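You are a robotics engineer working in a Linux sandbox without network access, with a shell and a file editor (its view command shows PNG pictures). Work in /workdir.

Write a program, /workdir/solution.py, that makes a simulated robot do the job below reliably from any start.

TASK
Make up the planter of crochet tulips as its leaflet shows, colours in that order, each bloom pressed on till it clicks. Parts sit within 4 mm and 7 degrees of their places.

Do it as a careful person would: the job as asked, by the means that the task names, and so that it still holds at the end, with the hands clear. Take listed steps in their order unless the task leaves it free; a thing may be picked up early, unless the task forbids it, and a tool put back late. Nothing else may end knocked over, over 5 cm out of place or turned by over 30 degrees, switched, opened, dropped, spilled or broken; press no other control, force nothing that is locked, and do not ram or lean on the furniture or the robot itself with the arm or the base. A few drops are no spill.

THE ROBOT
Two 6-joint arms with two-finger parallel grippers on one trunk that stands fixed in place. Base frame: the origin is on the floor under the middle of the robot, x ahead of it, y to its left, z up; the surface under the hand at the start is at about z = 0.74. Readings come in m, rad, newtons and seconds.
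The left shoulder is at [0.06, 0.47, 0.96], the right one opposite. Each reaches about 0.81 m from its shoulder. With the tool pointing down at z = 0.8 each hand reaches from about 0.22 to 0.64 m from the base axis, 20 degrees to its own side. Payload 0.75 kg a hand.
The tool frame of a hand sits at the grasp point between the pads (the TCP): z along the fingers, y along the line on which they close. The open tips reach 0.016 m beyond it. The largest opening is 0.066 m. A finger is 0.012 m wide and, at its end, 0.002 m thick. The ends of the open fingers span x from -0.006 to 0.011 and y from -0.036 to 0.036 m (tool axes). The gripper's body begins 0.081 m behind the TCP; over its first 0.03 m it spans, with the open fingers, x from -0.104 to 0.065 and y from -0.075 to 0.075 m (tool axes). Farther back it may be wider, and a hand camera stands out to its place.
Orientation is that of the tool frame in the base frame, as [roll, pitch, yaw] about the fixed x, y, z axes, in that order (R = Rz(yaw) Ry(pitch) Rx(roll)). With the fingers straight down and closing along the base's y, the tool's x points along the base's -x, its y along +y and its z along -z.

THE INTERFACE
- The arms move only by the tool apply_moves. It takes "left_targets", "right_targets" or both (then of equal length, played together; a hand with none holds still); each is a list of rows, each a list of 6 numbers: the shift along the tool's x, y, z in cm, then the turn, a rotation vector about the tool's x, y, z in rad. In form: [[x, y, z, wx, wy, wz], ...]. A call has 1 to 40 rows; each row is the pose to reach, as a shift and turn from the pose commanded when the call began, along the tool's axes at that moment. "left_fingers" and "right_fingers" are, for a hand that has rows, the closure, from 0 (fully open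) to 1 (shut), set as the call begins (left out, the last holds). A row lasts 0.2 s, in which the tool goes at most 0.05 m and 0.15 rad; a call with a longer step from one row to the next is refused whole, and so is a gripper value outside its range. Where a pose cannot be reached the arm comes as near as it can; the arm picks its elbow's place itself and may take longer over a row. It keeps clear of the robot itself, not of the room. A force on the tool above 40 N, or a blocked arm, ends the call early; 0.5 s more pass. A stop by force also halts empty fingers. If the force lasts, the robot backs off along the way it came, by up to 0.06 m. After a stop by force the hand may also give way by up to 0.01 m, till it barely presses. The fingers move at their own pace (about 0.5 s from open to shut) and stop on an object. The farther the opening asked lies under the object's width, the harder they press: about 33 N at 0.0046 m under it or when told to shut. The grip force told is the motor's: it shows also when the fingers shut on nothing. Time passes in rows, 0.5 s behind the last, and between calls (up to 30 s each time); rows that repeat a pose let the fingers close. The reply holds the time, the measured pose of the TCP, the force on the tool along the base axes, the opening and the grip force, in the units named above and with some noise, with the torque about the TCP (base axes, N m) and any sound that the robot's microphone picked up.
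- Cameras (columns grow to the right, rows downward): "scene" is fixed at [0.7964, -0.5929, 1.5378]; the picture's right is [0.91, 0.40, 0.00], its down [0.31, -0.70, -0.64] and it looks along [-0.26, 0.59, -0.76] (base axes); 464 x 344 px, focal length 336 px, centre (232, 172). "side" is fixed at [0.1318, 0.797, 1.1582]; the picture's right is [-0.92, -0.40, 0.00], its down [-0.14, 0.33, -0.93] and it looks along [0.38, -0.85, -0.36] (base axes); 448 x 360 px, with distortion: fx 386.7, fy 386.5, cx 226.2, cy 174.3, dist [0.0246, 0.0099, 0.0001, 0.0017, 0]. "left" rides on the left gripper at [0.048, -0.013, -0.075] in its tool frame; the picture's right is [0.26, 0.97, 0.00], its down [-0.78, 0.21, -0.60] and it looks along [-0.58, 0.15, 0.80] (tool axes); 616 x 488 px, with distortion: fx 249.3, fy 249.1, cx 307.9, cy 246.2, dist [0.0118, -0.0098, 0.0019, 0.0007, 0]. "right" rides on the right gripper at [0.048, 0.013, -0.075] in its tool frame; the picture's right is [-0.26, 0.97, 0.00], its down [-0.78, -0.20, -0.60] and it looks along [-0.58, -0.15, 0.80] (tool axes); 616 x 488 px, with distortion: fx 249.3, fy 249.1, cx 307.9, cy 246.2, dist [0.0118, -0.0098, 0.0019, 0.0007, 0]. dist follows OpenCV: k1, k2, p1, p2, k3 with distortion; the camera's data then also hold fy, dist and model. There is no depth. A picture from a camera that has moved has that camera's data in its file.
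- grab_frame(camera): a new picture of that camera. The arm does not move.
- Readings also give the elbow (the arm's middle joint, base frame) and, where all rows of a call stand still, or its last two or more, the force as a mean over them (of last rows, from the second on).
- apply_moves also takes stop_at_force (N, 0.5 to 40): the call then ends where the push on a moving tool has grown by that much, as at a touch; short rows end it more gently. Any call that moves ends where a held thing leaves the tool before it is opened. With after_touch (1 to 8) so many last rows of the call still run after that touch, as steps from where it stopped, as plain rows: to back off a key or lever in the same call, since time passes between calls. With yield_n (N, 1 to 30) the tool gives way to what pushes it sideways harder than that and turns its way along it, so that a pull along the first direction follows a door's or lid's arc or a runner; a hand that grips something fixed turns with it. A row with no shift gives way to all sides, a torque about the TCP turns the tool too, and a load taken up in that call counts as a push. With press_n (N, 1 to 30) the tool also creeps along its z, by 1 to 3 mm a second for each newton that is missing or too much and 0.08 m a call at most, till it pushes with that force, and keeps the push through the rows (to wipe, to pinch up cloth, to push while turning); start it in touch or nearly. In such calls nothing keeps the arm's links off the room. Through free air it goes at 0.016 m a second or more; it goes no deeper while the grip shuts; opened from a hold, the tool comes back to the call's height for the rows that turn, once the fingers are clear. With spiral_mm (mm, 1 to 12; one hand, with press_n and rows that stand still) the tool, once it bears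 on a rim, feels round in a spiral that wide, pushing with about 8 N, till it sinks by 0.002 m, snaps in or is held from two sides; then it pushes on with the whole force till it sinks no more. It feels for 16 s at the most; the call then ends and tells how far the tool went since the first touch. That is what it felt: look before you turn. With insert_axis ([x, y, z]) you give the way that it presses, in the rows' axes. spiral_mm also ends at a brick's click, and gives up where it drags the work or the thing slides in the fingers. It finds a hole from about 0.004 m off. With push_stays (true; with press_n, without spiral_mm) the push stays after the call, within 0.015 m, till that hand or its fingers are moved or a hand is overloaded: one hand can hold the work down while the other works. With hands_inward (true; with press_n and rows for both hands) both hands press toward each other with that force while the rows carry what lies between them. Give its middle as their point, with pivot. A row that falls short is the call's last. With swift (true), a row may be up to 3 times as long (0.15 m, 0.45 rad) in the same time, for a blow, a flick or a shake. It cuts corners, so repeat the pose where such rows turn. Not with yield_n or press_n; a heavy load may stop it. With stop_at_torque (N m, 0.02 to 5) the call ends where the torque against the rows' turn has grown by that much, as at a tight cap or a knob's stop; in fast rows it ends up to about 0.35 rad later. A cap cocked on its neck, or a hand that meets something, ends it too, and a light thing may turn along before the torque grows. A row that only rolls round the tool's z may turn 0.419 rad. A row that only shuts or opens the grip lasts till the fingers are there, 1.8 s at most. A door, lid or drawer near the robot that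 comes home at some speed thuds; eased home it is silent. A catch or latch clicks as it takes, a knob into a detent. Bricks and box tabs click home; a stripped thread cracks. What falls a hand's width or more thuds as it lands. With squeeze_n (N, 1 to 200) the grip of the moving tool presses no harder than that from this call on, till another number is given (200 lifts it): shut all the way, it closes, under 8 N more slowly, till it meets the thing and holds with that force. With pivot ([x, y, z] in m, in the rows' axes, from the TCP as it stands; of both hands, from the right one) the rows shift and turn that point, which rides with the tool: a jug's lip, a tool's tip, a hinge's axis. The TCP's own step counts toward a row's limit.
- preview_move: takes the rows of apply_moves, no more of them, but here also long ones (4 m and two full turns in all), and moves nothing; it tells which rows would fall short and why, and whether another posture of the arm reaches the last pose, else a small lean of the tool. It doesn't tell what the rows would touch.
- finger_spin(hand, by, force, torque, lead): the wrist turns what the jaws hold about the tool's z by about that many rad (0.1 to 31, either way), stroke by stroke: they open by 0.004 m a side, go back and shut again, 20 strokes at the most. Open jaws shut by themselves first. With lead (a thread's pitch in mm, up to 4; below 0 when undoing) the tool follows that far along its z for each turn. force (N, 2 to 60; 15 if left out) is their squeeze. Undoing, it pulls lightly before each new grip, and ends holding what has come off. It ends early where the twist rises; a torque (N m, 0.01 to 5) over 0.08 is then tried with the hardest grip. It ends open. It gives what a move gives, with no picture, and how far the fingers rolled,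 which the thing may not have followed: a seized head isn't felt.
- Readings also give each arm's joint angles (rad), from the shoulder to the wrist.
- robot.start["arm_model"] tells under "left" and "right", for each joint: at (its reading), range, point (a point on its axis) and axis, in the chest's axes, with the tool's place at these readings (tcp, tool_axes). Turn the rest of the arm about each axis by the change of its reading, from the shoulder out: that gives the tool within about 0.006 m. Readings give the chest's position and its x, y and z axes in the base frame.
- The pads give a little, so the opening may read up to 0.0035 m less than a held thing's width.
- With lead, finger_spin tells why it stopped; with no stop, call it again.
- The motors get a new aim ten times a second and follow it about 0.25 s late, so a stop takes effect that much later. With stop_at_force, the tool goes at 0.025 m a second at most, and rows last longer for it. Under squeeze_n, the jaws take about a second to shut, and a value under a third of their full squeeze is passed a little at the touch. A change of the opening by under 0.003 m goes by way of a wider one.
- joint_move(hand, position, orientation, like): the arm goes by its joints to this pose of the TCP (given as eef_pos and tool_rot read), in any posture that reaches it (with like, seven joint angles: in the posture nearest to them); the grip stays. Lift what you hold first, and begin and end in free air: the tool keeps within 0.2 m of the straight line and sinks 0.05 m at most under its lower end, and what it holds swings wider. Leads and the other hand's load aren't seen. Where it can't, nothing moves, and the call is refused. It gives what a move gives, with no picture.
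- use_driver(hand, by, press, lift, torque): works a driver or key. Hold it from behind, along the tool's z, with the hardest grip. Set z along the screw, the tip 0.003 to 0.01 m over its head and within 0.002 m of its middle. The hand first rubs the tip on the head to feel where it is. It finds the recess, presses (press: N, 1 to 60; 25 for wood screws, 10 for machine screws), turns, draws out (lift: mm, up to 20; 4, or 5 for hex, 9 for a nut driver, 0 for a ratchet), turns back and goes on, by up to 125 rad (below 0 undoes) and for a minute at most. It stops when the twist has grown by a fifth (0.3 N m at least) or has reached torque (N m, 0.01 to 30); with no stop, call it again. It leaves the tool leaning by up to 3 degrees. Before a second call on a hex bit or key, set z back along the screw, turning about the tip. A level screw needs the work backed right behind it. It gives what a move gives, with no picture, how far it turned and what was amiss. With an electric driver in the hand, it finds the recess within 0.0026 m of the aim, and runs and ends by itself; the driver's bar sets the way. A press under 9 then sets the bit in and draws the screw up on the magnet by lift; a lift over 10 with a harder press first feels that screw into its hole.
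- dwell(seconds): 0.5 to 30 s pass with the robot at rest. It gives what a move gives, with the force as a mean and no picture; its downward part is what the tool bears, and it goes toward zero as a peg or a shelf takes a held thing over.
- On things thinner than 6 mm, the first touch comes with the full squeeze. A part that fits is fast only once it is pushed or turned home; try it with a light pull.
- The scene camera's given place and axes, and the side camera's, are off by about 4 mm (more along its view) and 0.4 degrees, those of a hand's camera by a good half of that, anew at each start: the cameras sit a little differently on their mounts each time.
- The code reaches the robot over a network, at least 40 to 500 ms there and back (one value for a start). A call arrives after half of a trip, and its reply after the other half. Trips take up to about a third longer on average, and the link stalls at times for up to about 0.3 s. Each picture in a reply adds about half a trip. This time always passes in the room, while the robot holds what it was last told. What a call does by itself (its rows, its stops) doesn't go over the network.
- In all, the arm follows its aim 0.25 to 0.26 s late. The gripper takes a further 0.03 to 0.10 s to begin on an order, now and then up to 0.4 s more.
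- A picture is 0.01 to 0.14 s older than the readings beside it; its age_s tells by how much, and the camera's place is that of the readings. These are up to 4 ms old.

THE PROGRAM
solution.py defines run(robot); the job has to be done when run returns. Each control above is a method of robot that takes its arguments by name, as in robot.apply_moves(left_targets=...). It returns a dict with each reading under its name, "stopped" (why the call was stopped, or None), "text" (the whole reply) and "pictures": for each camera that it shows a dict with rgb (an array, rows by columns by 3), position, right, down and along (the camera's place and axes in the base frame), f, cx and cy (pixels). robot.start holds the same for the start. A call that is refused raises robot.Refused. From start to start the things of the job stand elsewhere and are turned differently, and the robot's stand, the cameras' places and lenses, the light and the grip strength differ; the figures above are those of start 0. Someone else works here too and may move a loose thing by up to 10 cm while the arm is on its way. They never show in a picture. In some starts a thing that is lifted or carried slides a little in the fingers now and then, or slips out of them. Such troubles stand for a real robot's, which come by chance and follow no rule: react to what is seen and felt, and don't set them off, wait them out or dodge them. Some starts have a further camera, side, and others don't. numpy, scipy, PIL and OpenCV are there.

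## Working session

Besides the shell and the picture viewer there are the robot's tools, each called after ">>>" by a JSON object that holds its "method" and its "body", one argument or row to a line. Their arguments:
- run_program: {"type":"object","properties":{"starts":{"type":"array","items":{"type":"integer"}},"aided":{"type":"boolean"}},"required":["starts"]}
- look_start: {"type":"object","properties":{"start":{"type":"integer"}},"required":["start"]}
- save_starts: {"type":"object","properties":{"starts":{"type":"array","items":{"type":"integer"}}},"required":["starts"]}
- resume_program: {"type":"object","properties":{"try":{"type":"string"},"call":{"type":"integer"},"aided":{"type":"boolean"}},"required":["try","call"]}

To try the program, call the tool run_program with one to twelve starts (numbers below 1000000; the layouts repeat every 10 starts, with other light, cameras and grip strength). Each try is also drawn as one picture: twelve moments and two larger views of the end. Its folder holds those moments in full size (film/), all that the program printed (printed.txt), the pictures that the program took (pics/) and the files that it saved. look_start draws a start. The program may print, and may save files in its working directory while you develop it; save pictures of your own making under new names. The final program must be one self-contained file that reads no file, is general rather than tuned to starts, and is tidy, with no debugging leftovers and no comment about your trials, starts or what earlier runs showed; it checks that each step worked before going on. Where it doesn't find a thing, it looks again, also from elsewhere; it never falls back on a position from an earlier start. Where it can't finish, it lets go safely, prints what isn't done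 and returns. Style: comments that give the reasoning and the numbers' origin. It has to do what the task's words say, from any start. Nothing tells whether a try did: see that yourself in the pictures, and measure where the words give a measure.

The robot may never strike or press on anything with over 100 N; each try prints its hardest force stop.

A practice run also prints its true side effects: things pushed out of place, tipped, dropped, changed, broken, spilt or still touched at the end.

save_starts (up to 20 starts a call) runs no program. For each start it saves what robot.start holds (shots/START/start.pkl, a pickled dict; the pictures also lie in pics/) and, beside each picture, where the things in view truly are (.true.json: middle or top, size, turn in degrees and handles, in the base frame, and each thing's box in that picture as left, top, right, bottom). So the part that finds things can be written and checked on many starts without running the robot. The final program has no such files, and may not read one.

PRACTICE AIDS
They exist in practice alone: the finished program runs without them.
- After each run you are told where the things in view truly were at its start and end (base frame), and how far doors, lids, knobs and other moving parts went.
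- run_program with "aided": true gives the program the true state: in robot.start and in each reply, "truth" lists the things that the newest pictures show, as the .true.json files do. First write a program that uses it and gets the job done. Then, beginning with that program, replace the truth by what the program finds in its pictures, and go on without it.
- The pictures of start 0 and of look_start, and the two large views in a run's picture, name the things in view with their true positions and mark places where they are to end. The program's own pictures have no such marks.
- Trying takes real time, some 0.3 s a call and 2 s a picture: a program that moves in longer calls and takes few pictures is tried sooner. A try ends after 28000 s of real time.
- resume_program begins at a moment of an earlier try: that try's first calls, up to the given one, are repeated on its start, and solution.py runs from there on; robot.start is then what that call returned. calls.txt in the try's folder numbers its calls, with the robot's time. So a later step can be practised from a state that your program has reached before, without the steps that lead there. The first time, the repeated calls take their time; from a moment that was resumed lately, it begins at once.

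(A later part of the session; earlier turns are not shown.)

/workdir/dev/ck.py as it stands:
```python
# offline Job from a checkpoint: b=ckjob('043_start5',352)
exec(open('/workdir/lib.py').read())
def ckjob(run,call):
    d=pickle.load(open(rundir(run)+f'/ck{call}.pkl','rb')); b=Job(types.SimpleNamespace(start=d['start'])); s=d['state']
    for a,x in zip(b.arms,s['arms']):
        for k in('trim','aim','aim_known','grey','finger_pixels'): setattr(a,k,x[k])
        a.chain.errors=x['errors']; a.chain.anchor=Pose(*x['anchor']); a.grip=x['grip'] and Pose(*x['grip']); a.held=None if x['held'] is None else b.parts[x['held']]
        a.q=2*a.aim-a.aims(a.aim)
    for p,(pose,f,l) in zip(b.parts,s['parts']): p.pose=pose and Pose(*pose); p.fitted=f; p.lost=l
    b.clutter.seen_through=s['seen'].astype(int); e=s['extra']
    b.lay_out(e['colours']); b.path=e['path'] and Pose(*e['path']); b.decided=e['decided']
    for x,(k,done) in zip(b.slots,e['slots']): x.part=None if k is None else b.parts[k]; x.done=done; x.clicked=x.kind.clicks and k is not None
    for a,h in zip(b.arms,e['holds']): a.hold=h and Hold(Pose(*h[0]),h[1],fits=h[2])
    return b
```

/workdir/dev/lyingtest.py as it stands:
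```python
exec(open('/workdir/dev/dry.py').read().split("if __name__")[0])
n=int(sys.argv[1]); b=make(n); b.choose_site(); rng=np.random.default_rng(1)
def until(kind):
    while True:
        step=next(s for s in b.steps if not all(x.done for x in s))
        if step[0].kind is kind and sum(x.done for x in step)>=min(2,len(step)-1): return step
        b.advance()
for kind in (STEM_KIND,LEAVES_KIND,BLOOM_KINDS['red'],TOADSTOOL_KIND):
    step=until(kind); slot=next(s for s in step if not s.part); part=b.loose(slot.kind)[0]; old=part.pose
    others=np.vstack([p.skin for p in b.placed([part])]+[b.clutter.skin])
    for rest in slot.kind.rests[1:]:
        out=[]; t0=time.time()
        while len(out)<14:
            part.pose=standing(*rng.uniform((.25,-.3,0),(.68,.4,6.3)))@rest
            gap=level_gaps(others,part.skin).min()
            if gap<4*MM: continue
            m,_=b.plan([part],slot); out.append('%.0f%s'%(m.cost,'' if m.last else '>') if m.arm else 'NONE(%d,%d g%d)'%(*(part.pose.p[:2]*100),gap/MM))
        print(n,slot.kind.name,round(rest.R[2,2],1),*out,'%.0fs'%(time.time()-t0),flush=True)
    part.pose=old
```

```bash
cd /workdir && cat src/30_arm.py src/40_fitting.py
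```

```text
# ----------------------------------------------------------------------------
# Moving a soft, sticky arm precisely
# ----------------------------------------------------------------------------

class Trouble(Exception):
    """A step that did not work; the caller may look again and retry."""


class Hopeless(Exception):
    """The job can't be finished."""


FULL_OPENING = 66 * MM

# A joint rests below its aim by SAG for each N m of weight on it, and friction
# holds it back by STICK plus STICK_BY_LOAD for each N m. It yields by GIVE for
# each N m of a push. All are in rad, measured as aim minus reading.
SAG = np.array([0, 3.0, 2.9, 16, 12, 0]) * 1e-3
STICK = np.array([4.0, 3.5, 3.0, 2, 2, 4]) * 1e-3
STICK_BY_LOAD = np.array([0, 1.3, 1.2, 0, 0, 0]) * 1e-3
GIVE = np.array([3.0, 4.0, 3.7, 16, 11, 40]) * 1e-3


class Arm:
    """One arm, steered through the aims of its joints so as to allow for their lag."""

    def __init__(self, link, side):
        self.link, self.side = link, side
        self.chain = Chain(link.robot.start, side)
        self.update(link.robot.start)
        self.trim = np.zeros((2, 6))  # learnt lag beyond the model, going down and going up
        self.lose_aim()
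        # Parked, the hand hangs in front of its shoulder, 0.3 m above the table.
        self.parked = self.chain.solve(Pose(self.chain.shoulder + [0.24, 0, 0.09], leaning(0, 0.1)))
        self.held = None  # the part in the fingers
        self.grip = None  # its pose in the tool frame
        self.hold = None  # how it was taken
        self.misses = 0  # and how often it has missed its place since

    def update(self, reply):
        self.q = self.chain.read(reply, self.side)
        self.opening = reply[self.side + "_gripper_width"]

    @property
    def tool(self):
        return self.chain.tool(self.q)

    @property
    def other(self):
        return next(arm for arm in self.link.arms.values() if arm is not self)

    @property
    def load(self):
        """Points of the held part in the tool frame, or None."""
        skin = self.held and self.held.kind.shape.skin
        return self.held and self.grip.place(skin[::1 + len(skin) // 600])

    def learn_camera(self, views):
        """Find the fingers in this camera's pictures; they are its grey card."""
        brightest = np.max([view.rgb.max(2) for view in views], axis=0)
        always_dark = (brightest < 0.45 * np.percentile(brightest, 75)).astype(np.uint8)
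        core = cv2.erode(always_dark, np.ones((9, 9))) > 0
        self.grey = np.mean([view.rgb[core].mean(0) for view in views], axis=0)
        self.finger_pixels = cv2.dilate(always_dark, np.ones((13, 13))) > 0

    def aims(self, q, way=0):
        """The aims that bring the joints to q, going up (way 1), down (-1) or resting (0)."""
        load = self.chain.weight_torque(q)
        trim = (self.trim[0] * (1 - way) + self.trim[1] * (1 + way)) / 2
        return q - SAG * load + way * (STICK + STICK_BY_LOAD * np.abs(load)) + trim

    def lose_aim(self):
        """Rows count from the commanded pose, which after a stop can only be guessed."""
        self.aim, self.aim_known = self.aims(self.q), False

    def regain_aim(self):
        """joint_move takes an absolute pose, so it makes the commanded pose known again."""
        aim = self.aims(self.q)
        pose = self.chain.nominal(aim)
        with contextlib.suppress(Trouble):
            reply = self.link.call("joint_move", hand=self.side, position=pose.p.tolist(),
                                   orientation=Rotation.from_matrix(pose.R).as_euler("xyz").tolist(),
                                   like=np.insert(aim * self.chain.sign, 2, 0.0).tolist())
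            self.aim, self.aim_known = aim, not reply["stopped"]

    def _rows(self, poses, **options):
        """Command poses of the faultless arm's tool, 40 at the most."""
        rows = self.chain.nominal(self.aim).inverse() @ poses
        reply = self.link.call("apply_moves", **options, **{
            self.side + "_targets": np.c_[rows.p * 100, rotvec_of(rows.R).round(9)].tolist()})
        self.aim = self.chain.solve_nominal(poses[-1])
        if reply["stopped"]:
            self.lose_aim()
        self.check_grip()
        if reply["stopped"]:
            raise Trouble(f"the {self.side} arm was stopped: {reply['stopped']}")

    def check_grip(self):
        if self.held and self.opening < self.hold.width / 2:
            part = self.release()
            part.lost = True
            raise Trouble(f"the {part.kind.name} slipped out of the fingers")

    def release(self):
        """Note that the held part is held no longer."""
        part, self.held = self.held, None
        part.pose = self.tool @ self.grip
        return part

    def _steps(self, path):
        """How far the tool shifts and turns from each posture to the next."""
        pose = self.chain.nominal(path)
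        return length(np.diff(pose.p, axis=0)), length(rotvec_of(pose.R[1:] @ transposed(pose.R[:-1])))

    def send(self, aims):
        """Command these aims, with rows put between where a step is near the limits of 0.05 m and 0.15 rad."""
        aims = np.vstack([self.aim, aims])
        shifts, turns = self._steps(aims)
        cuts = np.maximum(shifts / 0.045, turns / 0.135)
        cuts[0] = max(cuts[0], np.abs(aims[1] - aims[0]).max() / 0.03)  # a gentle start
        aims = np.vstack([np.linspace(a, b, int(cut) + 2)[1:] for a, b, cut in zip(aims, aims[1:], cuts)])
        for first in range(0, len(aims), 40):
            self._rows(self.chain.nominal(aims[first:first + 40]))

    def _paced(self, path, stride):
        """The path cut into even rows, with a gentle start and end."""
        shifts, turns = self._steps(path)
        effort = np.max([shifts / stride, turns / 0.11, np.abs(np.diff(path, axis=0)).max(1) / 0.15], axis=0)
        done = np.r_[0, np.cumsum(effort + 1e-9)]
        rows = np.arange(np.ceil(done[-1]) + 1) + 0.5
        share = np.cumsum(np.minimum(1, np.minimum(rows, rows[::-1])))
        marks = np.r_[0, share / share[-1]] * done[-1]
        return np.stack([np.interp(marks, done, joint) for joint in path.T], axis=1)

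    def follow(self, path, stride=0.03, relax=True, learn=True):
        """Go through these postures, by stride a row.

        A joint that is held by friction slowly creeps on to its aim, so at the
        end the aims are relaxed to the middle of the friction band.
        """
        path = self._paced(np.vstack([self.q, path]), stride)
        way = np.clip(np.diff(path, axis=0) / 0.05e-3, -1, 1)
        aims = self.aims(path[1:], way)
        self.send(np.vstack([aims, aims[-1], aims[-1]] + [self.aims(path[-1])] * relax))
        miss = path[-1] - self.q
        if np.abs(miss).max() > 0.08:  # far more than friction and load explain
            self.lose_aim()
            raise Trouble(f"the {self.side} arm did not arrive")
        if learn:
            lesson = np.clip(miss, -0.01, 0.01) * (np.abs(way[-1]) == 1)
            self.trim += lesson * (0.3 + 0.15 * np.outer([-1, 1], way[-1]))
            self.trim = np.clip(self.trim, -0.03, 0.03)

    def straight(self, goal, stride=0.01, **options):
        path = self.chain.solve(self.tool.toward(goal, np.linspace(0, 1, 16)[1:]))
        if not self.chain.possible(path).all() or np.abs(np.diff(path, axis=0)).max() > 0.5:
            raise Trouble(f"the {self.side} arm can't go straight there")
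        self.follow(path, stride, **options)

    def slide(self, shift, stride=0.003):
        """Shift the aim without any turn, which would add a jitter of some mrad."""
        rows = int(np.clip(np.ceil(length(shift) / stride), 2, 39))
        share = np.r_[np.arange(1, rows + 1), rows] / rows
        self._rows(self.chain.nominal(self.aim).shifted(share[:, None] * shift))

    def _speeds(self, point):
        """How a point that rides with the tool moves with each joint."""
        J = self.chain.jacobian(self.q + self.chain.errors[OFFSETS])
        return J[:3] - cross_matrix(self.tool.R @ point) @ J[3:]

    def settle(self, goal, point, tolerance, tries=5):
        """Nudge the arm till a point that rides with the tool is at goal.

        Each joint is taken as a hinge with play: it stays put till its aim has
        left the friction band. The band is taken narrow so as to fall short.
        """
        for _ in range(tries):
            wanted, shift = goal - self.tool.place(point), np.zeros(3)
            if length(wanted) < tolerance:
                break
            low = np.minimum(self.aims(self.q, -0.8), self.aim)
            high = np.maximum(self.aims(self.q, 0.8), self.aim)
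            by_shift, speeds = np.linalg.inv(self.chain.jacobian(self.aim))[:, :3], self._speeds(point)
            for _ in range(60):
                aim = self.aim + by_shift @ shift
                shift += 0.6 * (wanted - speeds @ (aim - np.clip(aim, low, high)))
            self.slide(shift)
        return length(goal - self.tool.place(point))

    def come_down_to(self, pose, point, tolerance):
        """Arrive at pose from above with this point of the tool on its plumb line.

        Each arrival scatters by about 1 mm, but the readings show by how much,
        and from there a short way straight down drifts by only a third of that.
        So the hand bobs up and comes down again till an arrival is good.
        """
        bias = np.zeros(3)
        for attempt in range(14):
            bob = pose.shifted(bias + np.outer([8, 4, 0], UP) * MM)
            self.follow(self.chain.solve(bob), stride=0.004, relax=False, learn=attempt % 4 == 0)
            miss = pose.place(point) - self.tool.place(point)
            if length(miss[:2]) < tolerance * (1 + attempt / 10) and abs(miss[2]) < 1.5 * MM:
                return
            bias += 0.5 * miss * (attempt % 4 > 0)

    def lower(self, point, bottom, force, step, done=lambda: False):
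        """Take a point of the tool straight down to bottom, pushing with force at the most.

        Aiming deeper would make a blocked tool skid sideways, as the joints give
        unequally. So the way that is owed is turned into a force, and each joint
        is given its own share of that force.
        """
        start, lag = self.tool, self.aim - self.aims(self.q)
        top = start.place(point)
        wanted, drift = top[2], np.zeros(3)
        while not done():
            at, speeds = self.tool.place(point), self._speeds(point)
            owed = max(at[2] - wanted, 0)
            push = owed / (speeds[2] ** 2 @ GIVE)
            if push > force or at[2] < bottom[2] - 2 * MM:
                break
            advance = np.clip(at[2] - bottom[2], 3 * MM, step)
            wanted -= advance
            drift[:2] += 0.5 * np.clip(bottom - at, -2 * MM, 2 * MM)[:2]
            drift = np.clip(drift, -4 * MM, 4 * MM)
            q = self.chain.solve(start.shifted(drift + UP * (wanted + owed - top[2])))
            aim = self.aims(q) + lag - GIVE * speeds[2] * push
            self.send(np.array([(self.aim + aim) / 2, aim, aim]))
        self.send(np.array([self.aims(self.q)] * 2))

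    def fingers(self, opening, squeeze=200):
        closure = float(np.clip(1 - opening / FULL_OPENING, 0, 1))
        self._rows(self.chain.nominal(self.aim[None]), squeeze_n=squeeze, **{self.side + "_fingers": closure})

    def look(self):
        picture = self.link.call("grab_frame", camera=self.side)["pictures"][self.side]
        for arm in (self, self.other):
            arm.check_grip()
        return View(picture, self, self.other)

    def looking(self, eye, at, lift=20 * DEG):
        """Tool poses from which the camera at eye sees at, lift off the fingers' direction.

        The open fingers hide the sides of the picture from about 22 degrees on.
        """
        gaze = unit(at - eye)
        R = leaning(np.arctan2(gaze[..., 1], gaze[..., 0]), np.arccos(-gaze[..., 2]) - lift)
        return Pose(eye - apply(R, self.chain.mount().p), R)


class Link:
    """The robot's two arms, kept up to date by every reply."""

    def __init__(self, robot):
        self.robot = robot
        self.pressing = None  # the slot that a click would come from
        self.arms = {side: Arm(self, side) for side in ("left", "right")}

    def call(self, name, **arguments):
        try:
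            reply = getattr(self.robot, name)(**arguments)
        except self.robot.Refused as refusal:
            raise Trouble(f"{name} was refused: {refusal}") from None
        sounds = [line for line in reply["text"].splitlines() if line.startswith("heard")]
        if self.pressing and any("snap" in sound or "click" in sound for sound in sounds):
            self.pressing.clicked = True
        for arm in self.arms.values():
            if arm.side + "_eef_pos" in reply:
                arm.update(reply)
        return reply


# ----------------------------------------------------------------------------
# Measuring parts: their outlines are fitted to the colour edges in the pictures
# ----------------------------------------------------------------------------

@dataclass
class Guess:
    """Where a shape is thought to be, and by how much that may be off.

    spread holds the likely shifts along and turns about the axes of frame (by
    default the base's axes at the shape's origin). The parts in screens may hide
    some of the shape; those in rivals have its colour, and spoil its outline from behind too.
    """
    shape: Solid
    pose: Pose
    spread: np.ndarray
    frame: Pose = None
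    screens: list = ()
    rivals: list = ()
    agreement: float = 0.0  # after a fit: the share of its outline that the pictures confirm
    shown: float = 0.0  # and how long the confirmed outline is, in all views together
    covariance: np.ndarray = None

    def __post_init__(self):
        self.frame = self.frame or Pose(self.pose.p, np.eye(3))

    def doubt(self, point):
        """After a fit: the standard error of a point of the shape, in the worst level direction."""
        lever = self.frame.local(self.pose.place(point))
        J = (self.frame.R @ np.c_[np.eye(3), -cross_matrix(lever)])[:2]
        return np.sqrt(np.linalg.eigvalsh(J @ self.covariance @ J.T)[-1])


def spread(shift_mm, turn_degrees):
    return np.r_[np.broadcast_to(shift_mm, 3) * MM, np.broadcast_to(turn_degrees, 3) * DEG]


@dataclass
class Trace:
    """The part of an outline that no hand hides, and how far out its edge is seen (or nan)."""
    points: np.ndarray
    outward: np.ndarray
    span: np.ndarray
    piece: np.ndarray
    pixel: np.ndarray
    offset: np.ndarray


def trace(guess, view, reach, fine):
    """Look across the outline, up to reach each way, for where the piece's colour ends."""
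    points, outward, span, piece = guess.shape.outline(guess.pose.local(view.pose.p))
    points, outward = guess.pose.place(points), outward @ guess.pose.R.T
    rays, usable = unit(points - view.pose.p), np.ones(len(points), bool)
    for part in guess.screens:
        usable &= part.met(view.pose.p, rays, 1.5 * MM) > (1 if part in guess.rivals else length(points - view.pose.p))
    points, outward, span, piece = points[usable], outward[usable], span[usable], piece[usable]
    pixel, at = view.pixel_size(points), view.project(points)
    across = (view.project(points + 0.1 * MM * outward) - at) / (0.1 * MM)
    pace = np.maximum(reach / 10, 0.45 * pixel)
    ticks = np.arange(-14.5, 15)
    samples = at[:, None] + (pace[:, None] * ticks)[..., None] * across[:, None]
    labels = view.labels_at(samples)
    own, hidden = guess.shape.accepts[piece[:, None], labels], labels == COLOUR["hidden"]
    if (own & (labels == COLOUR["white"])).any():  # white yarn ends where brighter paper or wall begins
        brightness = view.colours_at(samples).sum(-1)
        own &= (labels != COLOUR["white"]) | (brightness < 1.3 * np.percentile(brightness[:, :10], 75, axis=1)[:, None])

    def windows(flags):
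        return np.lib.stride_tricks.sliding_window_view(flags, 5, axis=1).mean(-1)

    places = ticks[5:-4] - 0.5
    drop = windows(own)[:, :-5] - windows(own)[:, 5:] - 2 * windows(hidden)[:, 5:]
    best = (drop - 0.02 * np.abs(places)).argmax(1)
    found = drop[np.arange(len(best)), best] > 0.5
    offset = np.where(found, places[best] * pace, np.nan)
    if fine and found.any():
        offset[found] = sharpen(view, at[found], across[found], offset[found])
    plain = found | ~hidden[:, 10:20].any(1)
    return Trace(points[plain], outward[plain], span[plain], piece[plain], pixel[plain], offset[plain])


def sharpen(view, at, across, offset):
    """Place edges to a fraction of a pixel: add up how much of the inner colour lies across each."""
    ticks = np.linspace(-2.75, 2.75, 12)
    pixel = 1 / length(across)
    for _ in range(3):
        places = offset[:, None] + pixel[:, None] * ticks
        colours = view.colours_at(at[:, None] + places[..., None] * across[:, None])
        outer = colours[:, -2:].mean(1)
        contrast = colours[:, :2].mean(1) - outer
        share = apply(colours[:, 2:-2] - outer[:, None], contrast) / (length(contrast)[:, None] ** 2 + 1)
        offset = offset + pixel * np.clip((np.clip(share, -0.2, 1.2) - 0.5).sum(1) / 2, -1, 1)
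    return np.where(length(contrast) > 12, offset, np.nan)


def fit(guesses, views, reach=8 * MM):
    """Move the guesses till their outlines lie on the edges in all views.

    Each view may turn by the 2 mrad that calibration leaves open. Shapes that are
    fitted together share that error, so it drops out of the way between them. Blur
    and shade may also swell each outline by 0.5 mm, so its size tells little of its distance.
    """
    per_view = [2e-3] * 3 + [0.5 * MM] * len(guesses)
    scale = np.r_[np.concatenate([guess.spread for guess in guesses]), per_view * len(views)]
    starts, x = [guess.frame.inverse() @ guess.pose for guess in guesses], np.zeros(len(scale))
    reaches = list(reach * 0.7 ** np.arange(max(np.log(reach / (2 * MM)) / np.log(1 / 0.7), 1))) + [0] * 3
    for reach in reaches:
        normal, slope = np.diag(scale ** -2), -x / scale ** 2
        for k, guess in enumerate(guesses):
            seen = guess.shown = 0.0
            for j, view in enumerate(views):
                edge = trace(guess, view, max(reach, 2 * MM), fine=not reach)
                seen += edge.span.sum()
                found = np.isfinite(edge.offset)
                points, outward, span = edge.points[found], edge.outward[found], edge.span[found]
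                facing = outward @ guess.frame.R
                J = np.c_[facing, np.cross(guess.frame.local(points) - x[6 * k:6 * k + 3], facing),
                          np.cross(points - view.pose.p, outward), np.ones(len(points))]
                first = 6 * len(guesses) + len(per_view) * j
                index = np.r_[6 * k:6 * k + 6, first:first + 3, first + 3 + k]
                miss = edge.offset[found] - J[:, 6:] @ x[index[6:]]
                # An edge is good to half a pixel, and stitches make it 0.4 mm rough.
                noise = np.hypot(0.5 * edge.pixel[found], 0.4 * MM)
                weight = span / (4 * MM) / noise ** 2 / (1 + (miss / (1.5 * noise + reach / 2)) ** 2) ** 2
                normal[np.ix_(index, index)] += J.T * weight @ J
                slope[index] += J.T * weight @ miss
                guess.shown += span[np.abs(miss) < 2 * noise].sum()
            guess.agreement = guess.shown / (seen + 10 * MM)
        covariance = np.linalg.inv(normal)
        x += covariance @ slope
        for k, guess in enumerate(guesses):
            own = slice(6 * k, 6 * k + 6)
            guess.pose = guess.frame @ Pose(x[own][:3], turn(x[own][3:])) @ starts[k]
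            guess.covariance = covariance[own, own]


def fit_widely(guesses, views, reach):
    """Like fit, but a guess that fits badly is also tried from starts that lie a few times its spread away."""
    firsts, random = [replace(guess, spread=2 * guess.spread) for guess in guesses], np.random.default_rng(0)
    fit(guesses, views, reach)
    moved = False
    for guess, first in zip(guesses, firsts):
        best = guess
        for x in random.normal(size=(20, 6)) * 1.3 * first.spread:
            if best.agreement > 0.6:
                break
            other = replace(first, pose=first.frame @ Pose(x[:3], turn(x[3:])) @ first.frame.inverse() @ first.pose)
            fit([other], views, reach)
            if other.agreement > 0.5 and other.agreement * other.shown > 1.3 * best.agreement * best.shown:
                best, moved = other, True
        guess.pose = best.pose
    if moved:
        fit(guesses, views, 2 * MM)
```

```bash
cd /workdir && cat dev/j.py dev/few.py && cat src/17_shapes.py && cat dry2.sh && cat dev/dry.py
```

```text
# ---- full job with logging ----
import traceback
def _err(part):
    """truth of the nearest thing of that kind against the belief"""
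    key={'planter':'planter','pad':'pad','leaf pair':'leaf'}.get(part.kind.name,part.kind.name.split()[-1])
    c=part.kind.shape.corners; p=part.pose.place((c.min(0)+c.max(0))/2)
    T=[t for t in DEV.truth if key in t['name']]
    if not T: return ''
    t=min(T,key=lambda t:length(np.array(t['centre'])-p)); return f"truth {t['centre']} d{(np.array(t['centre'])-p)/MM} yaw{t['yaw']} tilt{t['tilt']} z{t['foot_top_z']}"
class Dev(Job):
    def dev_state(s): return dict(colours=[x.kind.name.split()[0] for x in s.steps[3]] if s.steps else None,slots=[(s.parts.index(x.part) if x.part else None,x.done) for x in s.slots],path=P2(s.path),decided=s.decided,
        holds=[a.held and (P2(a.hold.tool),a.hold.width,a.hold.fits) for a in s.arms])
    def dev_restore(s,d):
        s.lay_out(d['colours']); s.path=d['path'] and Pose(*d['path']); s.decided=d['decided']
        for x,(k,done) in zip(s.slots,d['slots']): x.part=None if k is None else s.parts[k]; x.done=done; x.clicked=x.kind.clicks and k is not None
        for a,h in zip(s.arms,d['holds']): a.hold=h and Hold(Pose(*h[0]),h[1],fits=h[2])
    def advance(s): checkpoint(s); dump_views(); return super().advance()
    def choose_site(s):
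        super().choose_site(); log('SITE',s.site.p*100,yaw_of(s.site)/DEG,bool(s.path))
    def carry_out(s,m,part,slot=None):
        if m.arm:
            t=m.target@m.hold.tool
            log('MOVE',part.kind.name,m.arm.side,'%.1f'%m.cost,'from',part.pose.p[:2]*100,('slot %d'%s.slots.index(slot)) if m.last else 'rest',m.target.p[:2]*100,'h%d t%d'%(np.arctan2(t.R[1,2],t.R[0,2])/DEG,m.hold.tilt),'at',m.hold.tool.place(PINCH)/MM)
        super().carry_out(m,part,slot)
    def drag(s,m,path): log('MOVE drag',m.arm.side,path.p[-1]*100); super().drag(m,path); log('  dragged',s.planter.pose.p*100,yaw_of(s.planter.pose)/DEG,_err(s.planter))
    def adjust(s,slot,m):
        log('MOVE adjust',slot.kind.name); DEV.adj=getattr(DEV,'adj',0)+1
        if DEV.adj>globals().get('MOST_ADJ',16): raise Hopeless('dev: adjusts')
        super().adjust(slot,m)
    def check(s,slot,views):
        r=super().check(slot,views); p=slot.part
        seat=slot.plumb
        m=p.kind.shape.middle*UP*p.kind.clicks
        log('  CHECK',s.slots.index(slot),p.kind.name,'%.1f'%(r/MM),slot.done,(p.pose.place(m)-seat.place(m))/MM,rotvec_of(p.kind.like(p.pose,seat).R@seat.R.T)/DEG,_err(p)); return r
    def tip_in(s,arm,slot,seat):
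        st=arm.straight
        def t(*a,**k):
            st(*a,**k); g=a[0]@arm.grip; h=arm.tool@arm.grip; log('  tip',(h.p-g.p)/MM@seat.R,rotvec_of(h.R@g.R.T)/DEG@seat.R,DEV.last.get(arm.side+'_contact_force'))
        arm.straight=t
        try: return super().tip_in(arm,slot,seat)
        finally: del arm.straight
    def set_plumb(s,arm,slot):
        m=slot.kind.shape.middle*UP; b=((arm.tool@arm.grip).place(m)-slot.plumb.place(m))/MM
        super().set_plumb(arm,slot); log('  plumb',b,'->',((arm.tool@arm.grip).place(m)-slot.plumb.place(m))/MM)
    def push_home(s,arm,slot,*a):
        log('  entry',((arm.tool@arm.grip).p-slot.pose.p)/MM)
        try: super().push_home(arm,slot,*a)
        finally: log('  pushed',((arm.tool@arm.grip).p-slot.pose.p)/MM,'F',DEV.last.get(arm.side+'_contact_force'))
_settle=Arm.settle
def _s(self,goal,point,*a,**k):
    r=_settle(self,goal,point,*a,**k)
    if r>1.5*MM: log('  settle miss',(goal-self.tool.place(point))/MM,'F',DEV.last.get(self.side+'_contact_force'))
    return r
Arm.settle=_s
_print=print
def print(*a,**k):
    if k.get('file'): return _print(*a,**k)
    _print(*a); log('PRINT',*a)
_lower=Arm.lower
def _l(self,point,bottom,force,step,done=lambda:False):
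    T=[]
    def d():
        F=DEV.last.get(self.side+'_contact_force'); T.append('%.1f/%s'%((self.tool.place(point)-bottom)[2]/MM,F and '%.0f'%F[2])); return done()
    try: _lower(self,point,bottom,force,step,d)
    finally:
        if force>2: log('  lower',*T)
Arm.lower=_l
def find_ck(robot):
    t=robot.start['time_s']
    if t<1: return None
    best=None
    for f in sorted(glob.glob('/workdir/runs/*/log.txt')):
        for l in open(f):
            if 'CHECKPOINT' in l and abs(float(l.split()[1][:-2])-t)<0.6:
                c=os.path.basename(os.path.dirname(f))+'/ck%s.pkl'%l.split()[3]
                d=pickle.load(open('/workdir/runs/'+c,'rb')); s=d['state']
                e=sum(np.abs(Chain(d['start'],side).read(robot.start,side)-a['aim']).max() for side,a in zip(('left','right'),s['arms']))
                if best is None or e<best[0]: best=e,c
    log('RESUME',best); return best[1]
def run(robot):
    CK=find_ck(robot)
    job=begin(robot,Dev,CK)
    try:
        try:
            if not CK: job.begin()
            job.work(); print('END done=%d/17'%sum(x.done for x in job.slots))
        except (Hopeless,Trouble) as reason: print('Giving up:',reason)
        job.finish()
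    except Exception: log(traceback.format_exc()); raise
    finally: dump_views()
MOST_TROUBLES=6


# ----------------------------------------------------------------------------
# Shapes of the parts and of the hand. Their sizes are in mm, taken from close-ups.
# ----------------------------------------------------------------------------

class Solid:
    """A body made of convex pieces, each given as (its materials, its corners in mm)."""

    def __init__(self, pieces, spacing=2.5 * MM):
        self.spacing = spacing
        self.hulls = [ConvexHull(np.array(corners, float) * MM) for _, corners in pieces]
        self.corners = np.vstack([hull.points[hull.vertices] for hull in self.hulls])
        self.middle = (self.corners.min(0) + self.corners.max(0)) / 2
        self.radius = length(self.corners - self.middle).max()
        self.accepts = np.array([[name in names.split() for name in COLOUR] for names, _ in pieces])
        faces = [np.unique(hull.equations.round(6), axis=0) for hull in self.hulls]
        self.first = np.r_[0, np.cumsum([len(face) for face in faces])[:-1]]
        self.normals, self.offsets = np.vstack(faces)[:, :3], np.vstack(faces)[:, 3]
        self.flat = np.array([np.ptp(hull.points[:, 2]) < 0.5 * MM for hull in self.hulls])

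    def gaps(self, points):
        """Distance of points from each piece: below 0 inside, a little short off corners."""
        return np.maximum.reduceat(points @ self.normals.T + self.offsets, self.first, axis=-1)

    def gap(self, points):
        return self.gaps(points).min(-1)

    def entries(self, eye, rays, swell=0.0):
        """How far along each ray from eye each piece is met (inf if it is missed)."""
        closing = -(rays @ self.normals.T)
        way = (eye @ self.normals.T + self.offsets - swell) / np.where(np.abs(closing) < 1e-9, 1e-9, closing)
        enter = np.maximum.reduceat(np.where(closing > -1e-9, way, -np.inf), self.first, axis=-1)
        leave = np.minimum.reduceat(np.where(closing > -1e-9, np.inf, way), self.first, axis=-1)
        return np.where((enter < leave) & (leave > 0), enter, np.inf)

    @cached_property
    def creases(self):
        """Points along all edges: place, edge (one share of it), both faces' normals, piece."""
        found = []
        for piece, hull in enumerate(self.hulls):
            for i, neighbours in enumerate(hull.neighbors):
                for j in neighbours[neighbours > i]:
                    normals = hull.equations[[i, j], :3]
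                    if length(normals[0] - normals[1]) > 1e-4:
                        a, b = hull.points[np.intersect1d(hull.simplices[i], hull.simplices[j])]
                        count = int(np.ceil(length(b - a) / self.spacing))
                        found += [(a + (b - a) * (k + 0.5) / count, (b - a) / count, normals, piece)
                                  for k in range(count)]
        return [np.array(column) for column in zip(*found)]

    def outline(self, eye):
        """The silhouette seen from eye: points, outward directions, lengths and pieces."""
        points, edges, normals, piece = self.creases
        facing = apply(normals, eye - points) > 0
        rim = (facing[:, 0] != facing[:, 1]) & self.accepts.any(1)[piece]
        points, edges, normals, piece = points[rim], edges[rim], normals[rim], piece[rim]
        across = np.cross(edges, unit(points - eye))
        outward = unit(across) * np.sign((across * normals.sum(1)).sum(1))[:, None]
        rays = points + 0.7 * MM * outward - eye
        met = self.entries(eye, unit(rays))[:, ~self.flat].min(1, initial=np.inf)
        # A flat piece is a mark on the others: only what lies before it spoils its rim.
        free = np.where(self.flat[piece], met > length(rays) - 3 * MM, np.isinf(met))
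        return points[free], outward[free], length(across[free]), piece[free]

    @cached_property
    def skin(self):
        """Points all over the surface, about 4 mm apart."""
        random = np.random.default_rng(0)
        points = [self.corners]
        for hull in self.hulls:
            for triangle in hull.points[hull.simplices]:
                longest = length(triangle - np.roll(triangle, 1, axis=0)).max()
                area = length(np.cross(*(triangle[1:] - triangle[0]))) / 2
                points.append(random.dirichlet([1] * 3, int(area / MM ** 2 / 2 + longest / MM)) @ triangle)
        points = np.vstack(points)
        points = points[self.gap(points) > -0.3 * MM]
        return points[np.unique(np.floor(points / (4 * MM)), axis=0, return_index=True)[1]]


def lathe(*profile, at=(0, 0), sides=20):
    """Corners of a turned piece, from (radius, height) pairs."""
    angles = 2 * np.pi * np.arange(sides) / sides
    grown = 1 + (np.pi / sides) ** 2 / 6  # the polygon is as wide as the circle on average
    return [(at[0] + grown * r * np.cos(a), at[1] + grown * r * np.sin(a), z) for r, z in profile for a in angles]


def block(x, y, z):
    return list(itertools.product(x, y, z))


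def slab(long, wide, z, bevel=0.0):
    """A block about the z axis, with its upright edges bevelled."""
    a, b = long / 2, wide / 2
    return block((-a, a), (bevel - b, b - bevel), z) + block((bevel - a, a - bevel), (-b, b), z)


def blades():
    """A leaf pair's two blades; each station is (outward, height, width)."""
    stations = [(9.4, 21.3, 12.5), (13.5, 37.3, 18.4), (21.6, 57.3, 16), (33.3, 72.3, 6)]
    return [[(x * w / 2, side * (y + thick), z) for y, z, w in pair for x in (-1, 1) for thick in (-1, 1)]
            for side in (-1, 1) for pair in zip(stations, stations[1:])]


HOLES = np.array([(125 - 50 * k, 8 * (-1) ** (k + 1), 52.5) for k in range(6)]) * MM
# The holes differ in depth, as the tulips on the leaflet do in height: so much higher than the middle ones a stem stands.
STEM_RISES = np.array([-10, 12, 0, 0, 12]) * MM

PLANTER = Solid([("clay", slab(299, 67, (0,), 6) + slab(308.4, 76.5, (3.6, 44), 6) + slab(303.5, 71.5, (46,), 6))], 7 * MM)
EYELET_RINGS = [("wood", lathe((7.6, 52.3), (7.6, 52.5), at=hole / MM, sides=16)) for hole in HOLES]
EYELETS = Solid(EYELET_RINGS)  # all that shows well of the pad once it is in the planter
PAD = Solid([("soil dark", slab(286, 54, (0, 28))), ("soil dark", slab(289, 57.8, (28, 52)))] + EYELET_RINGS, 7 * MM)
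RACK = Solid([("wood other soil dark white", slab(260, 50, (0, 30), 2))], 7 * MM)
STEM = Solid([("wood", lathe((1.75, 0), (3.25, 7), (3.25, 22), sides=12)),
              ("green", lathe((3.3, 22), (3.3, 121.5), sides=12)),
              ("", lathe((1.8, 121.5), (1.8, 135), sides=8))])
LEAVES = Solid([("green", corners)
                for corners in [lathe((10.5, 0), (12, 1.3), (12, 5.8)), lathe((9.2, 5.8), (9.2, 26.3))] + blades()])
TOADSTOOL = Solid([("wood", lathe((1.75, 0), (3.25, 7), (3.25, 20), sides=12)),
                   ("white", lathe((9.7, 20), (8.2, 39))),
                   ("red", lathe((15.3, 39), (16.8, 43), (15.1, 50), (8.6, 56), (2.7, 59)))])
BLOOMS = {colour: Solid([(colour + " green", lathe((9.5, 0.7), (13.9, 5), (14.8, 7))),
                         (colour + " dark" * (colour == "white"),  # white yarn looks dark in the hand's shadow
                          lathe((14.8, 7), (16, 10), (16.9, 16), (17.2, 22), (16.5, 29), (15.4, 35), (14, 40)))])
          for colour in ("red", "yellow", "purple", "white", "pink")}

# The hand in the tool frame. FINGER is the one on the +y side with the jaws shut.
FINGER = Solid([("", block((-1, 10), (0, 2), (16, 8)) + block((-26, 27), (3, 29), (-45, -81)))])
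HAND_BODY = Solid([("", block((42, 66), (-35, 35), (-100, -69))),  # the camera
                   ("", block((-38, 42), (-75, 75), (-100, -75))),  # the fingers' rail
                   ("", block((-104, -38), (-30, 30), (-135, -85))),  # the bracket on top
                   ("", block((-38, 38), (-40, 40), (-235, -100)))])  # motor and wrist


def hand_entry(tool, opening, eye, rays, swell=0.0, body=True):
    """How far along each ray from eye a hand is met (inf if it is missed)."""
    eye, rays = tool.local(eye), rays @ tool.R
    met = [FINGER.entries(eye * mirror - [0, opening / 2, 0], rays * mirror, swell)
           for mirror in np.array([[1, 1, 1], [1, -1, 1]])]
    return np.concatenate(met + [HAND_BODY.entries(eye, rays, swell)] * body, axis=-1).min(-1)
export OMP_NUM_THREADS=1 OPENBLAS_NUM_THREADS=1
timeout 560 python3 dev/dry.py 1 2 3 4 5 > /tmp/o1 2>&1 & timeout 560 python3 dev/dry.py 6 7 8 9 10 > /tmp/o2 2>&1; wait; cat /tmp/o1 /tmp/o2
# kinematic dry run of the whole job on stored worlds:  dry.py N [N...]   (V=1 verbose)
exec(open('/workdir/lib.py').read())
VB=int(os.environ.get('V',0))
def setq(self,pose): self.q=self.chain.solve(pose)
def _follow(self,path,*a,**k): self.q=np.array(path[-1])
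Arm.follow=_follow
Arm.settle=lambda self,*a,**k:0
Arm.come_down_to=lambda self,pose,*a:setq(self,pose)
Arm.slide=lambda self,shift,*a:setq(self,self.tool.shifted(shift))
def _lower(self,point,bottom,*a): setq(self,self.tool.shifted(bottom-self.tool.place(point))); self.link.pressing and setattr(self.link.pressing,'clicked',True)
Arm.lower=_lower
def _fingers(self,o,*a): self.opening=min(o,FULL_OPENING) if o>0 else self.link.width
Arm.fingers=_fingers
Arm.regain_aim=lambda self:setattr(self,'aim_known',True)
def fit(gs,views,reach=0):
    for g in gs: g.agreement=1; g.shown=1; g.covariance=np.eye(6)*1e-10
fit_widely=fit
class Dry(Job):
    def look(self,arm): return types.SimpleNamespace(pose=arm.chain.camera(arm.q))
    def grasp(self,part,move): self.link.width=move.hold.width; super().grasp(part,move)
    def watch(self,arm,points,eyes,*a,**k):
        v=super().watch(arm,points,eyes,*a,**k); m=points.mean(0); d=v.pose.p-m
        if eyes: e=eyes[0]-m; self.out.append('(%d,%d)'%(length(d)*100,abs(wrap(np.arctan2(d[1],d[0])-np.arctan2(e[1],e[0])))/DEG))
        return v
    def carry_out(self,m,part,slot=None):
        if m.arm:
            t=m.target@m.hold.tool
            self.out.append('%s%s:%s%.1f'%(part.kind.name[:2],'' if m.last else '>[%d,%d]'%tuple(m.target.p[:2]*100),m.arm.side[0].upper(),m.cost)+('h%dt%d'%(np.arctan2(t.R[1,2],t.R[0,2])/DEG,np.arccos(-t.R[2,2])/DEG) if VB else ''))
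        super().carry_out(m,part,slot)
    def drop_in(self,arm,slot,seat):
        if slot.kind is PAD_KIND: self.out.append('NOTIP')
        return super().drop_in(arm,slot,seat)
    def drag(self,m,path):
        self.out.append('DRAG:%s%.1f@%d[%d,%d,%d]'%(m.arm.side[0].upper(),m.cost,m.hold.tool.place(PINCH)[0]*1e3,*(path.p[-1,:2]*100),yaw_of(path[-1])/DEG)); super().drag(m,path)
def make(n):
    link,parts,C=world(n); b=Dry(link.robot); b.link=link; b.arms=list(link.arms.values()); b.clutter=C; b.out=[]
    for a in b.arms: a.aim_known=True
    for p in parts:
        q=next(x for x in b.parts if x.kind is p.kind and x.lost); q.pose=p.pose; q.lost=False
    C.forget(b.placed()); b.lay_out(list(BLOOMS)); return b
def dry(b,tag):
    t0=time.time(); b.choose_site(); b.out.append('site %s %.0fs'%('stay' if not b.path else '[%d,%d,%d]'%(*(b.path.p[-1,:2]*100),yaw_of(b.path[-1])/DEG),time.time()-t0))
    try:
        for k in range(60):
            if not b.advance(): b.out.append('DONE'); break
    except Trouble as t: b.out.append('!!! '+str(t))
    print(tag,' '.join(b.out),'%.0fs'%(time.time()-t0),flush=True)
if __name__=='__main__':
    for n in map(int,sys.argv[1:]): dry(make(n),n)
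```

```bash
cd /workdir && grep -n "clutter\|Clutter\|seen_through" lib.py dev/h.py dev/ck.py dev/mkworld.py dev/lyingtest.py | cut -c1-260; cat dev/h.py | cut -c1-220; sed -n 1,110p src/10_kinematics.py
```

```text
lib.py:44:    C=Clutter(); C.seen_through=w['seen']
dev/h.py:41:        parts=[(P2(p.pose),p.fitted,p.lost) for p in b.parts],seen=b.clutter.seen_through.astype(np.uint8),extra=b.dev_state() if hasattr(b,'dev_state') else None)
dev/h.py:49:    b.clutter.seen_through=s['seen'].astype(int)
dev/ck.py:10:    b.clutter.seen_through=s['seen'].astype(int); e=s['extra']
dev/mkworld.py:10:    C=Clutter()
dev/mkworld.py:19:    pickle.dump(dict(parts=[(p.kind.name,p.pose.p,p.pose.R) for p in parts],seen=C.seen_through,anchor=(An.p,An.R)),open(f'data/world{n}.pkl','wb'))
dev/lyingtest.py:10:    others=np.vstack([p.skin for p in b.placed([part])]+[b.clutter.skin])
# ---- dev harness ----
import pickle,time,types,glob,os
np.set_printoptions(precision=1,suppress=True,linewidth=170)
DEV=types.SimpleNamespace(calls=0,views=[],truth=[],start=None,t=0,log=open('log.txt','w'),bench=None)
_call=Link.call
def _logged(self,name,**k):
    DEV.calls+=1
    r=_call(self,name,**k)
    if r.get('truth'): DEV.truth=r['truth']
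    DEV.t=r.get('time_s',DEV.t); DEV.last=r
    odd=[l for l in r['text'].splitlines() if l.startswith('heard')]+([r['stopped']] if r['stopped'] else [])
    if odd: log('  !',name,odd)
    return r
Link.call=_logged
def log(*a): print(f'[{DEV.calls} {DEV.t:.0f}s]',*a,file=DEV.log,flush=True)
_look=Arm.look
def _looked(self):
    v=_look(self); v.n=len(DEV.views); v.fits=[]
    DEV.views.append(dict(side=v.arm.side,q=v.q,opening=v.opening,oq=v.other[1:],lens=v.lens,distortion=v.distortion,focal=v.focal,pose=P2(v.pose),call=DEV.calls,truth=DEV.truth,fits=v.fits)); return v
Arm.look=_looked
def P2(p): return None if p is None else (np.array(p.p),np.array(p.R))
def dump_views():
    pickle.dump(dict(start=DEV.start,state=state(DEV.bench),views=DEV.views),open('views.pkl','wb'))
SHAPES=dict(PLANTER=PLANTER,PAD=PAD,EYELETS=EYELETS,RACK=RACK,STEM=STEM,LEAVES=LEAVES,TOADSTOOL=TOADSTOOL,**BLOOMS)
def shname(s): return next((k for k,x in SHAPES.items() if x is s),'?')
_fit=fit_widely; _fit1=fit
def fit(*a):
    DEV.nfit=getattr(DEV,'nfit',0)+1; _fit1(*a)
def fit_widely(guesses,views,reach=8*MM):
    before=[g.pose for g in guesses]; DEV.nfit=0; _fit(guesses,views,reach)
    if len(views)<=8 and not getattr(DEV,'quiet',0):
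        rec=[(shname(g.shape),P2(g.pose),P2(b),g.spread,P2(g.frame),[(r.kind.name,P2(r.pose),r in g.rivals) for r in g.screens]) for g,b in zip(guesses,before)]
        for v in views: v.fits.append(rec)
        log('  fit'+('*%d'%DEV.nfit)*(DEV.nfit>1),[v.n for v in views],*[f"{shname(g.shape)} a{g.agreement:.2f} s{g.shown/MM:.0f} d{(g.pose.p-b.p)/MM} r{rotvec_of(g.pose.R@b.R.T)/DEG} q{g.doubt(np.zeros(3))/MM:.1f}" for 
_find=Slices.find
def _quiet_find(self,*a):
    DEV.quiet=1; r=_find(self,*a); DEV.quiet=0; log('  find',a[0].name,len(self.views),[(round(g.agreement,2),(g.pose.p/MM).round().tolist(),round(g.pose.R[2,2],2)) for g in r]); return r
Slices.find=_quiet_find
def state(b):
    return dict(calls=DEV.calls,arms=[dict({k:getattr(a,k,None) for k in('trim','aim','aim_known','grey','finger_pixels')},errors=a.chain.errors,anchor=P2(a.chain.anchor),grip=P2(a.grip),held=b.parts.index(a.held) if a.h
        parts=[(P2(p.pose),p.fitted,p.lost) for p in b.parts],seen=b.clutter.seen_through.astype(np.uint8),extra=b.dev_state() if hasattr(b,'dev_state') else None)
def checkpoint(b,tag=''):
    pickle.dump(dict(start=DEV.start,state=state(b)),open(f'ck{DEV.calls}.pkl','wb')); log('CHECKPOINT',DEV.calls,tag)
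def restore(b,s):
    for a,d in zip(b.arms,s['arms']):
        for k in('trim','aim','aim_known','grey','finger_pixels'): setattr(a,k,d[k])
        a.chain.errors=d['errors']; a.chain.anchor=Pose(*d['anchor']); a.grip=d['grip'] and Pose(*d['grip']); a.held=None if d['held'] is None else b.parts[d['held']]
    for p,(pose,f,*l) in zip(b.parts,s['parts']): p.pose=pose and Pose(*pose); p.fitted=f; p.lost=l[0] if l else False
    b.clutter.seen_through=s['seen'].astype(int)
def begin(robot,cls,ck=None):
    if ck:
        d=pickle.load(open(glob.glob('/workdir/runs/'+ck)[0],'rb')); DEV.start=d['start']; b=cls(types.SimpleNamespace(start=d['start'])); b.link.robot=robot; restore(b,d['state']); DEV.calls=d['state']['calls']
        if d['state']['extra'] is not None: b.dev_restore(d['state']['extra'])
        b.link.call('dwell',seconds=0.5)
    else:
        DEV.start={k:v for k,v in robot.start.items() if k!='truth'}; b=cls(robot)
    DEV.bench=b; return b
def tr(*names):
    for t in DEV.truth:
        if any(n in t['name'] for n in names): log('   truth',t['name'],t['centre'],'yaw',t['yaw'],'tilt',t['tilt'],t['foot_top_z'])
def tn(part):
    p=part.pose.place(part.kind.shape.corners).mean(0); key={'planter':'planter','pad':'pad'}.get(part.kind.name,part.kind.name.split()[-1])
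    T=[t for t in DEV.truth if key in t['name']]
    if T: t=min(T,key=lambda t:length(np.array(t['centre'])-p)); log('   truth',t['name'],t['centre'],'yaw',t['yaw'],'tilt',t['tilt'],t['foot_top_z'])
import contextlib
import itertools
from dataclasses import dataclass, field, replace
from functools import cached_property, lru_cache

import cv2
import numpy as np
from scipy import ndimage, sparse
from scipy.optimize import least_squares, linear_sum_assignment
from scipy.spatial import ConvexHull, cKDTree
from scipy.spatial.transform import Rotation

# ----------------------------------------------------------------------------
# Geometry helpers. Lengths are in m and angles in rad, in the base frame.
# ----------------------------------------------------------------------------

MM = 1e-3
DEG = np.pi / 180
UP = np.array([0.0, 0.0, 1.0])
TABLE_Z = 0.74


def unit(v):
    v = np.asarray(v, float)
    return v / np.maximum(np.linalg.norm(v, axis=-1, keepdims=True), 1e-12)


def length(v):
    return np.linalg.norm(v, axis=-1)


def wrap(angle, period=2 * np.pi):
    return (angle + period / 2) % period - period / 2


def turn(rotvec):
    return Rotation.from_rotvec(rotvec).as_matrix()


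def rotvec_of(R):
    return Rotation.from_matrix(R).as_rotvec()


def about(axis, angle):
    """Rotations about the x, y or z axis (0, 1, 2), for any array of angles."""
    c, s = np.cos(angle), np.sin(angle)
    i, j = (axis + 1) % 3, (axis + 2) % 3
    R = np.zeros(np.shape(angle) + (3, 3))
    R[..., axis, axis] = 1
    R[..., i, i], R[..., j, j], R[..., j, i], R[..., i, j] = c, c, s, -s
    return R


def apply(R, v):
    return np.einsum("...ij,...j->...i", R, v)


def transposed(R):
    return np.swapaxes(R, -1, -2)


def cross_matrix(v):
    return np.cross(np.eye(3), v[..., None, :])


def swing(a, b):
    """The smallest rotation that takes direction a to direction b."""
    axis = np.cross(a, b)
    if length(axis) < 1e-9:
        axis = np.cross(a, [1.0, 0.1, 0.0])
    return turn(unit(axis) * angle_between(a, b))


def leaning(heading, tilt):
    """Tool axes: fingers down, then leant forward by tilt toward heading.

    The fingers close along a level line and the camera is on the underside,
    from where it sees the foot of a held part and what lies below it.
    """
    heading, tilt = np.broadcast_arrays(heading, tilt)
    return about(2, heading) @ about(1, np.pi - tilt)


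@dataclass
class Pose:
    """Place and axes of a frame (or of an array of frames)."""
    p: np.ndarray
    R: np.ndarray

    def __matmul__(self, other):
        return Pose(self.p + apply(self.R, other.p), self.R @ other.R)

    def __getitem__(self, index):
        return Pose(self.p[index], self.R[index])

    def inverse(self):
        return Pose(-apply(transposed(self.R), self.p), transposed(self.R))

    def place(self, points):
        """Points given in this frame, in the outer frame."""
        return np.asarray(points) @ transposed(self.R) + self.p[..., None, :] \
            if np.ndim(points) > 1 else apply(self.R, np.asarray(points, float)) + self.p

    def local(self, points):
        return (np.asarray(points) - self.p) @ self.R

    def shifted(self, shift):
        p = self.p + shift
        return Pose(p, np.broadcast_to(self.R, p.shape + (3,)))
```

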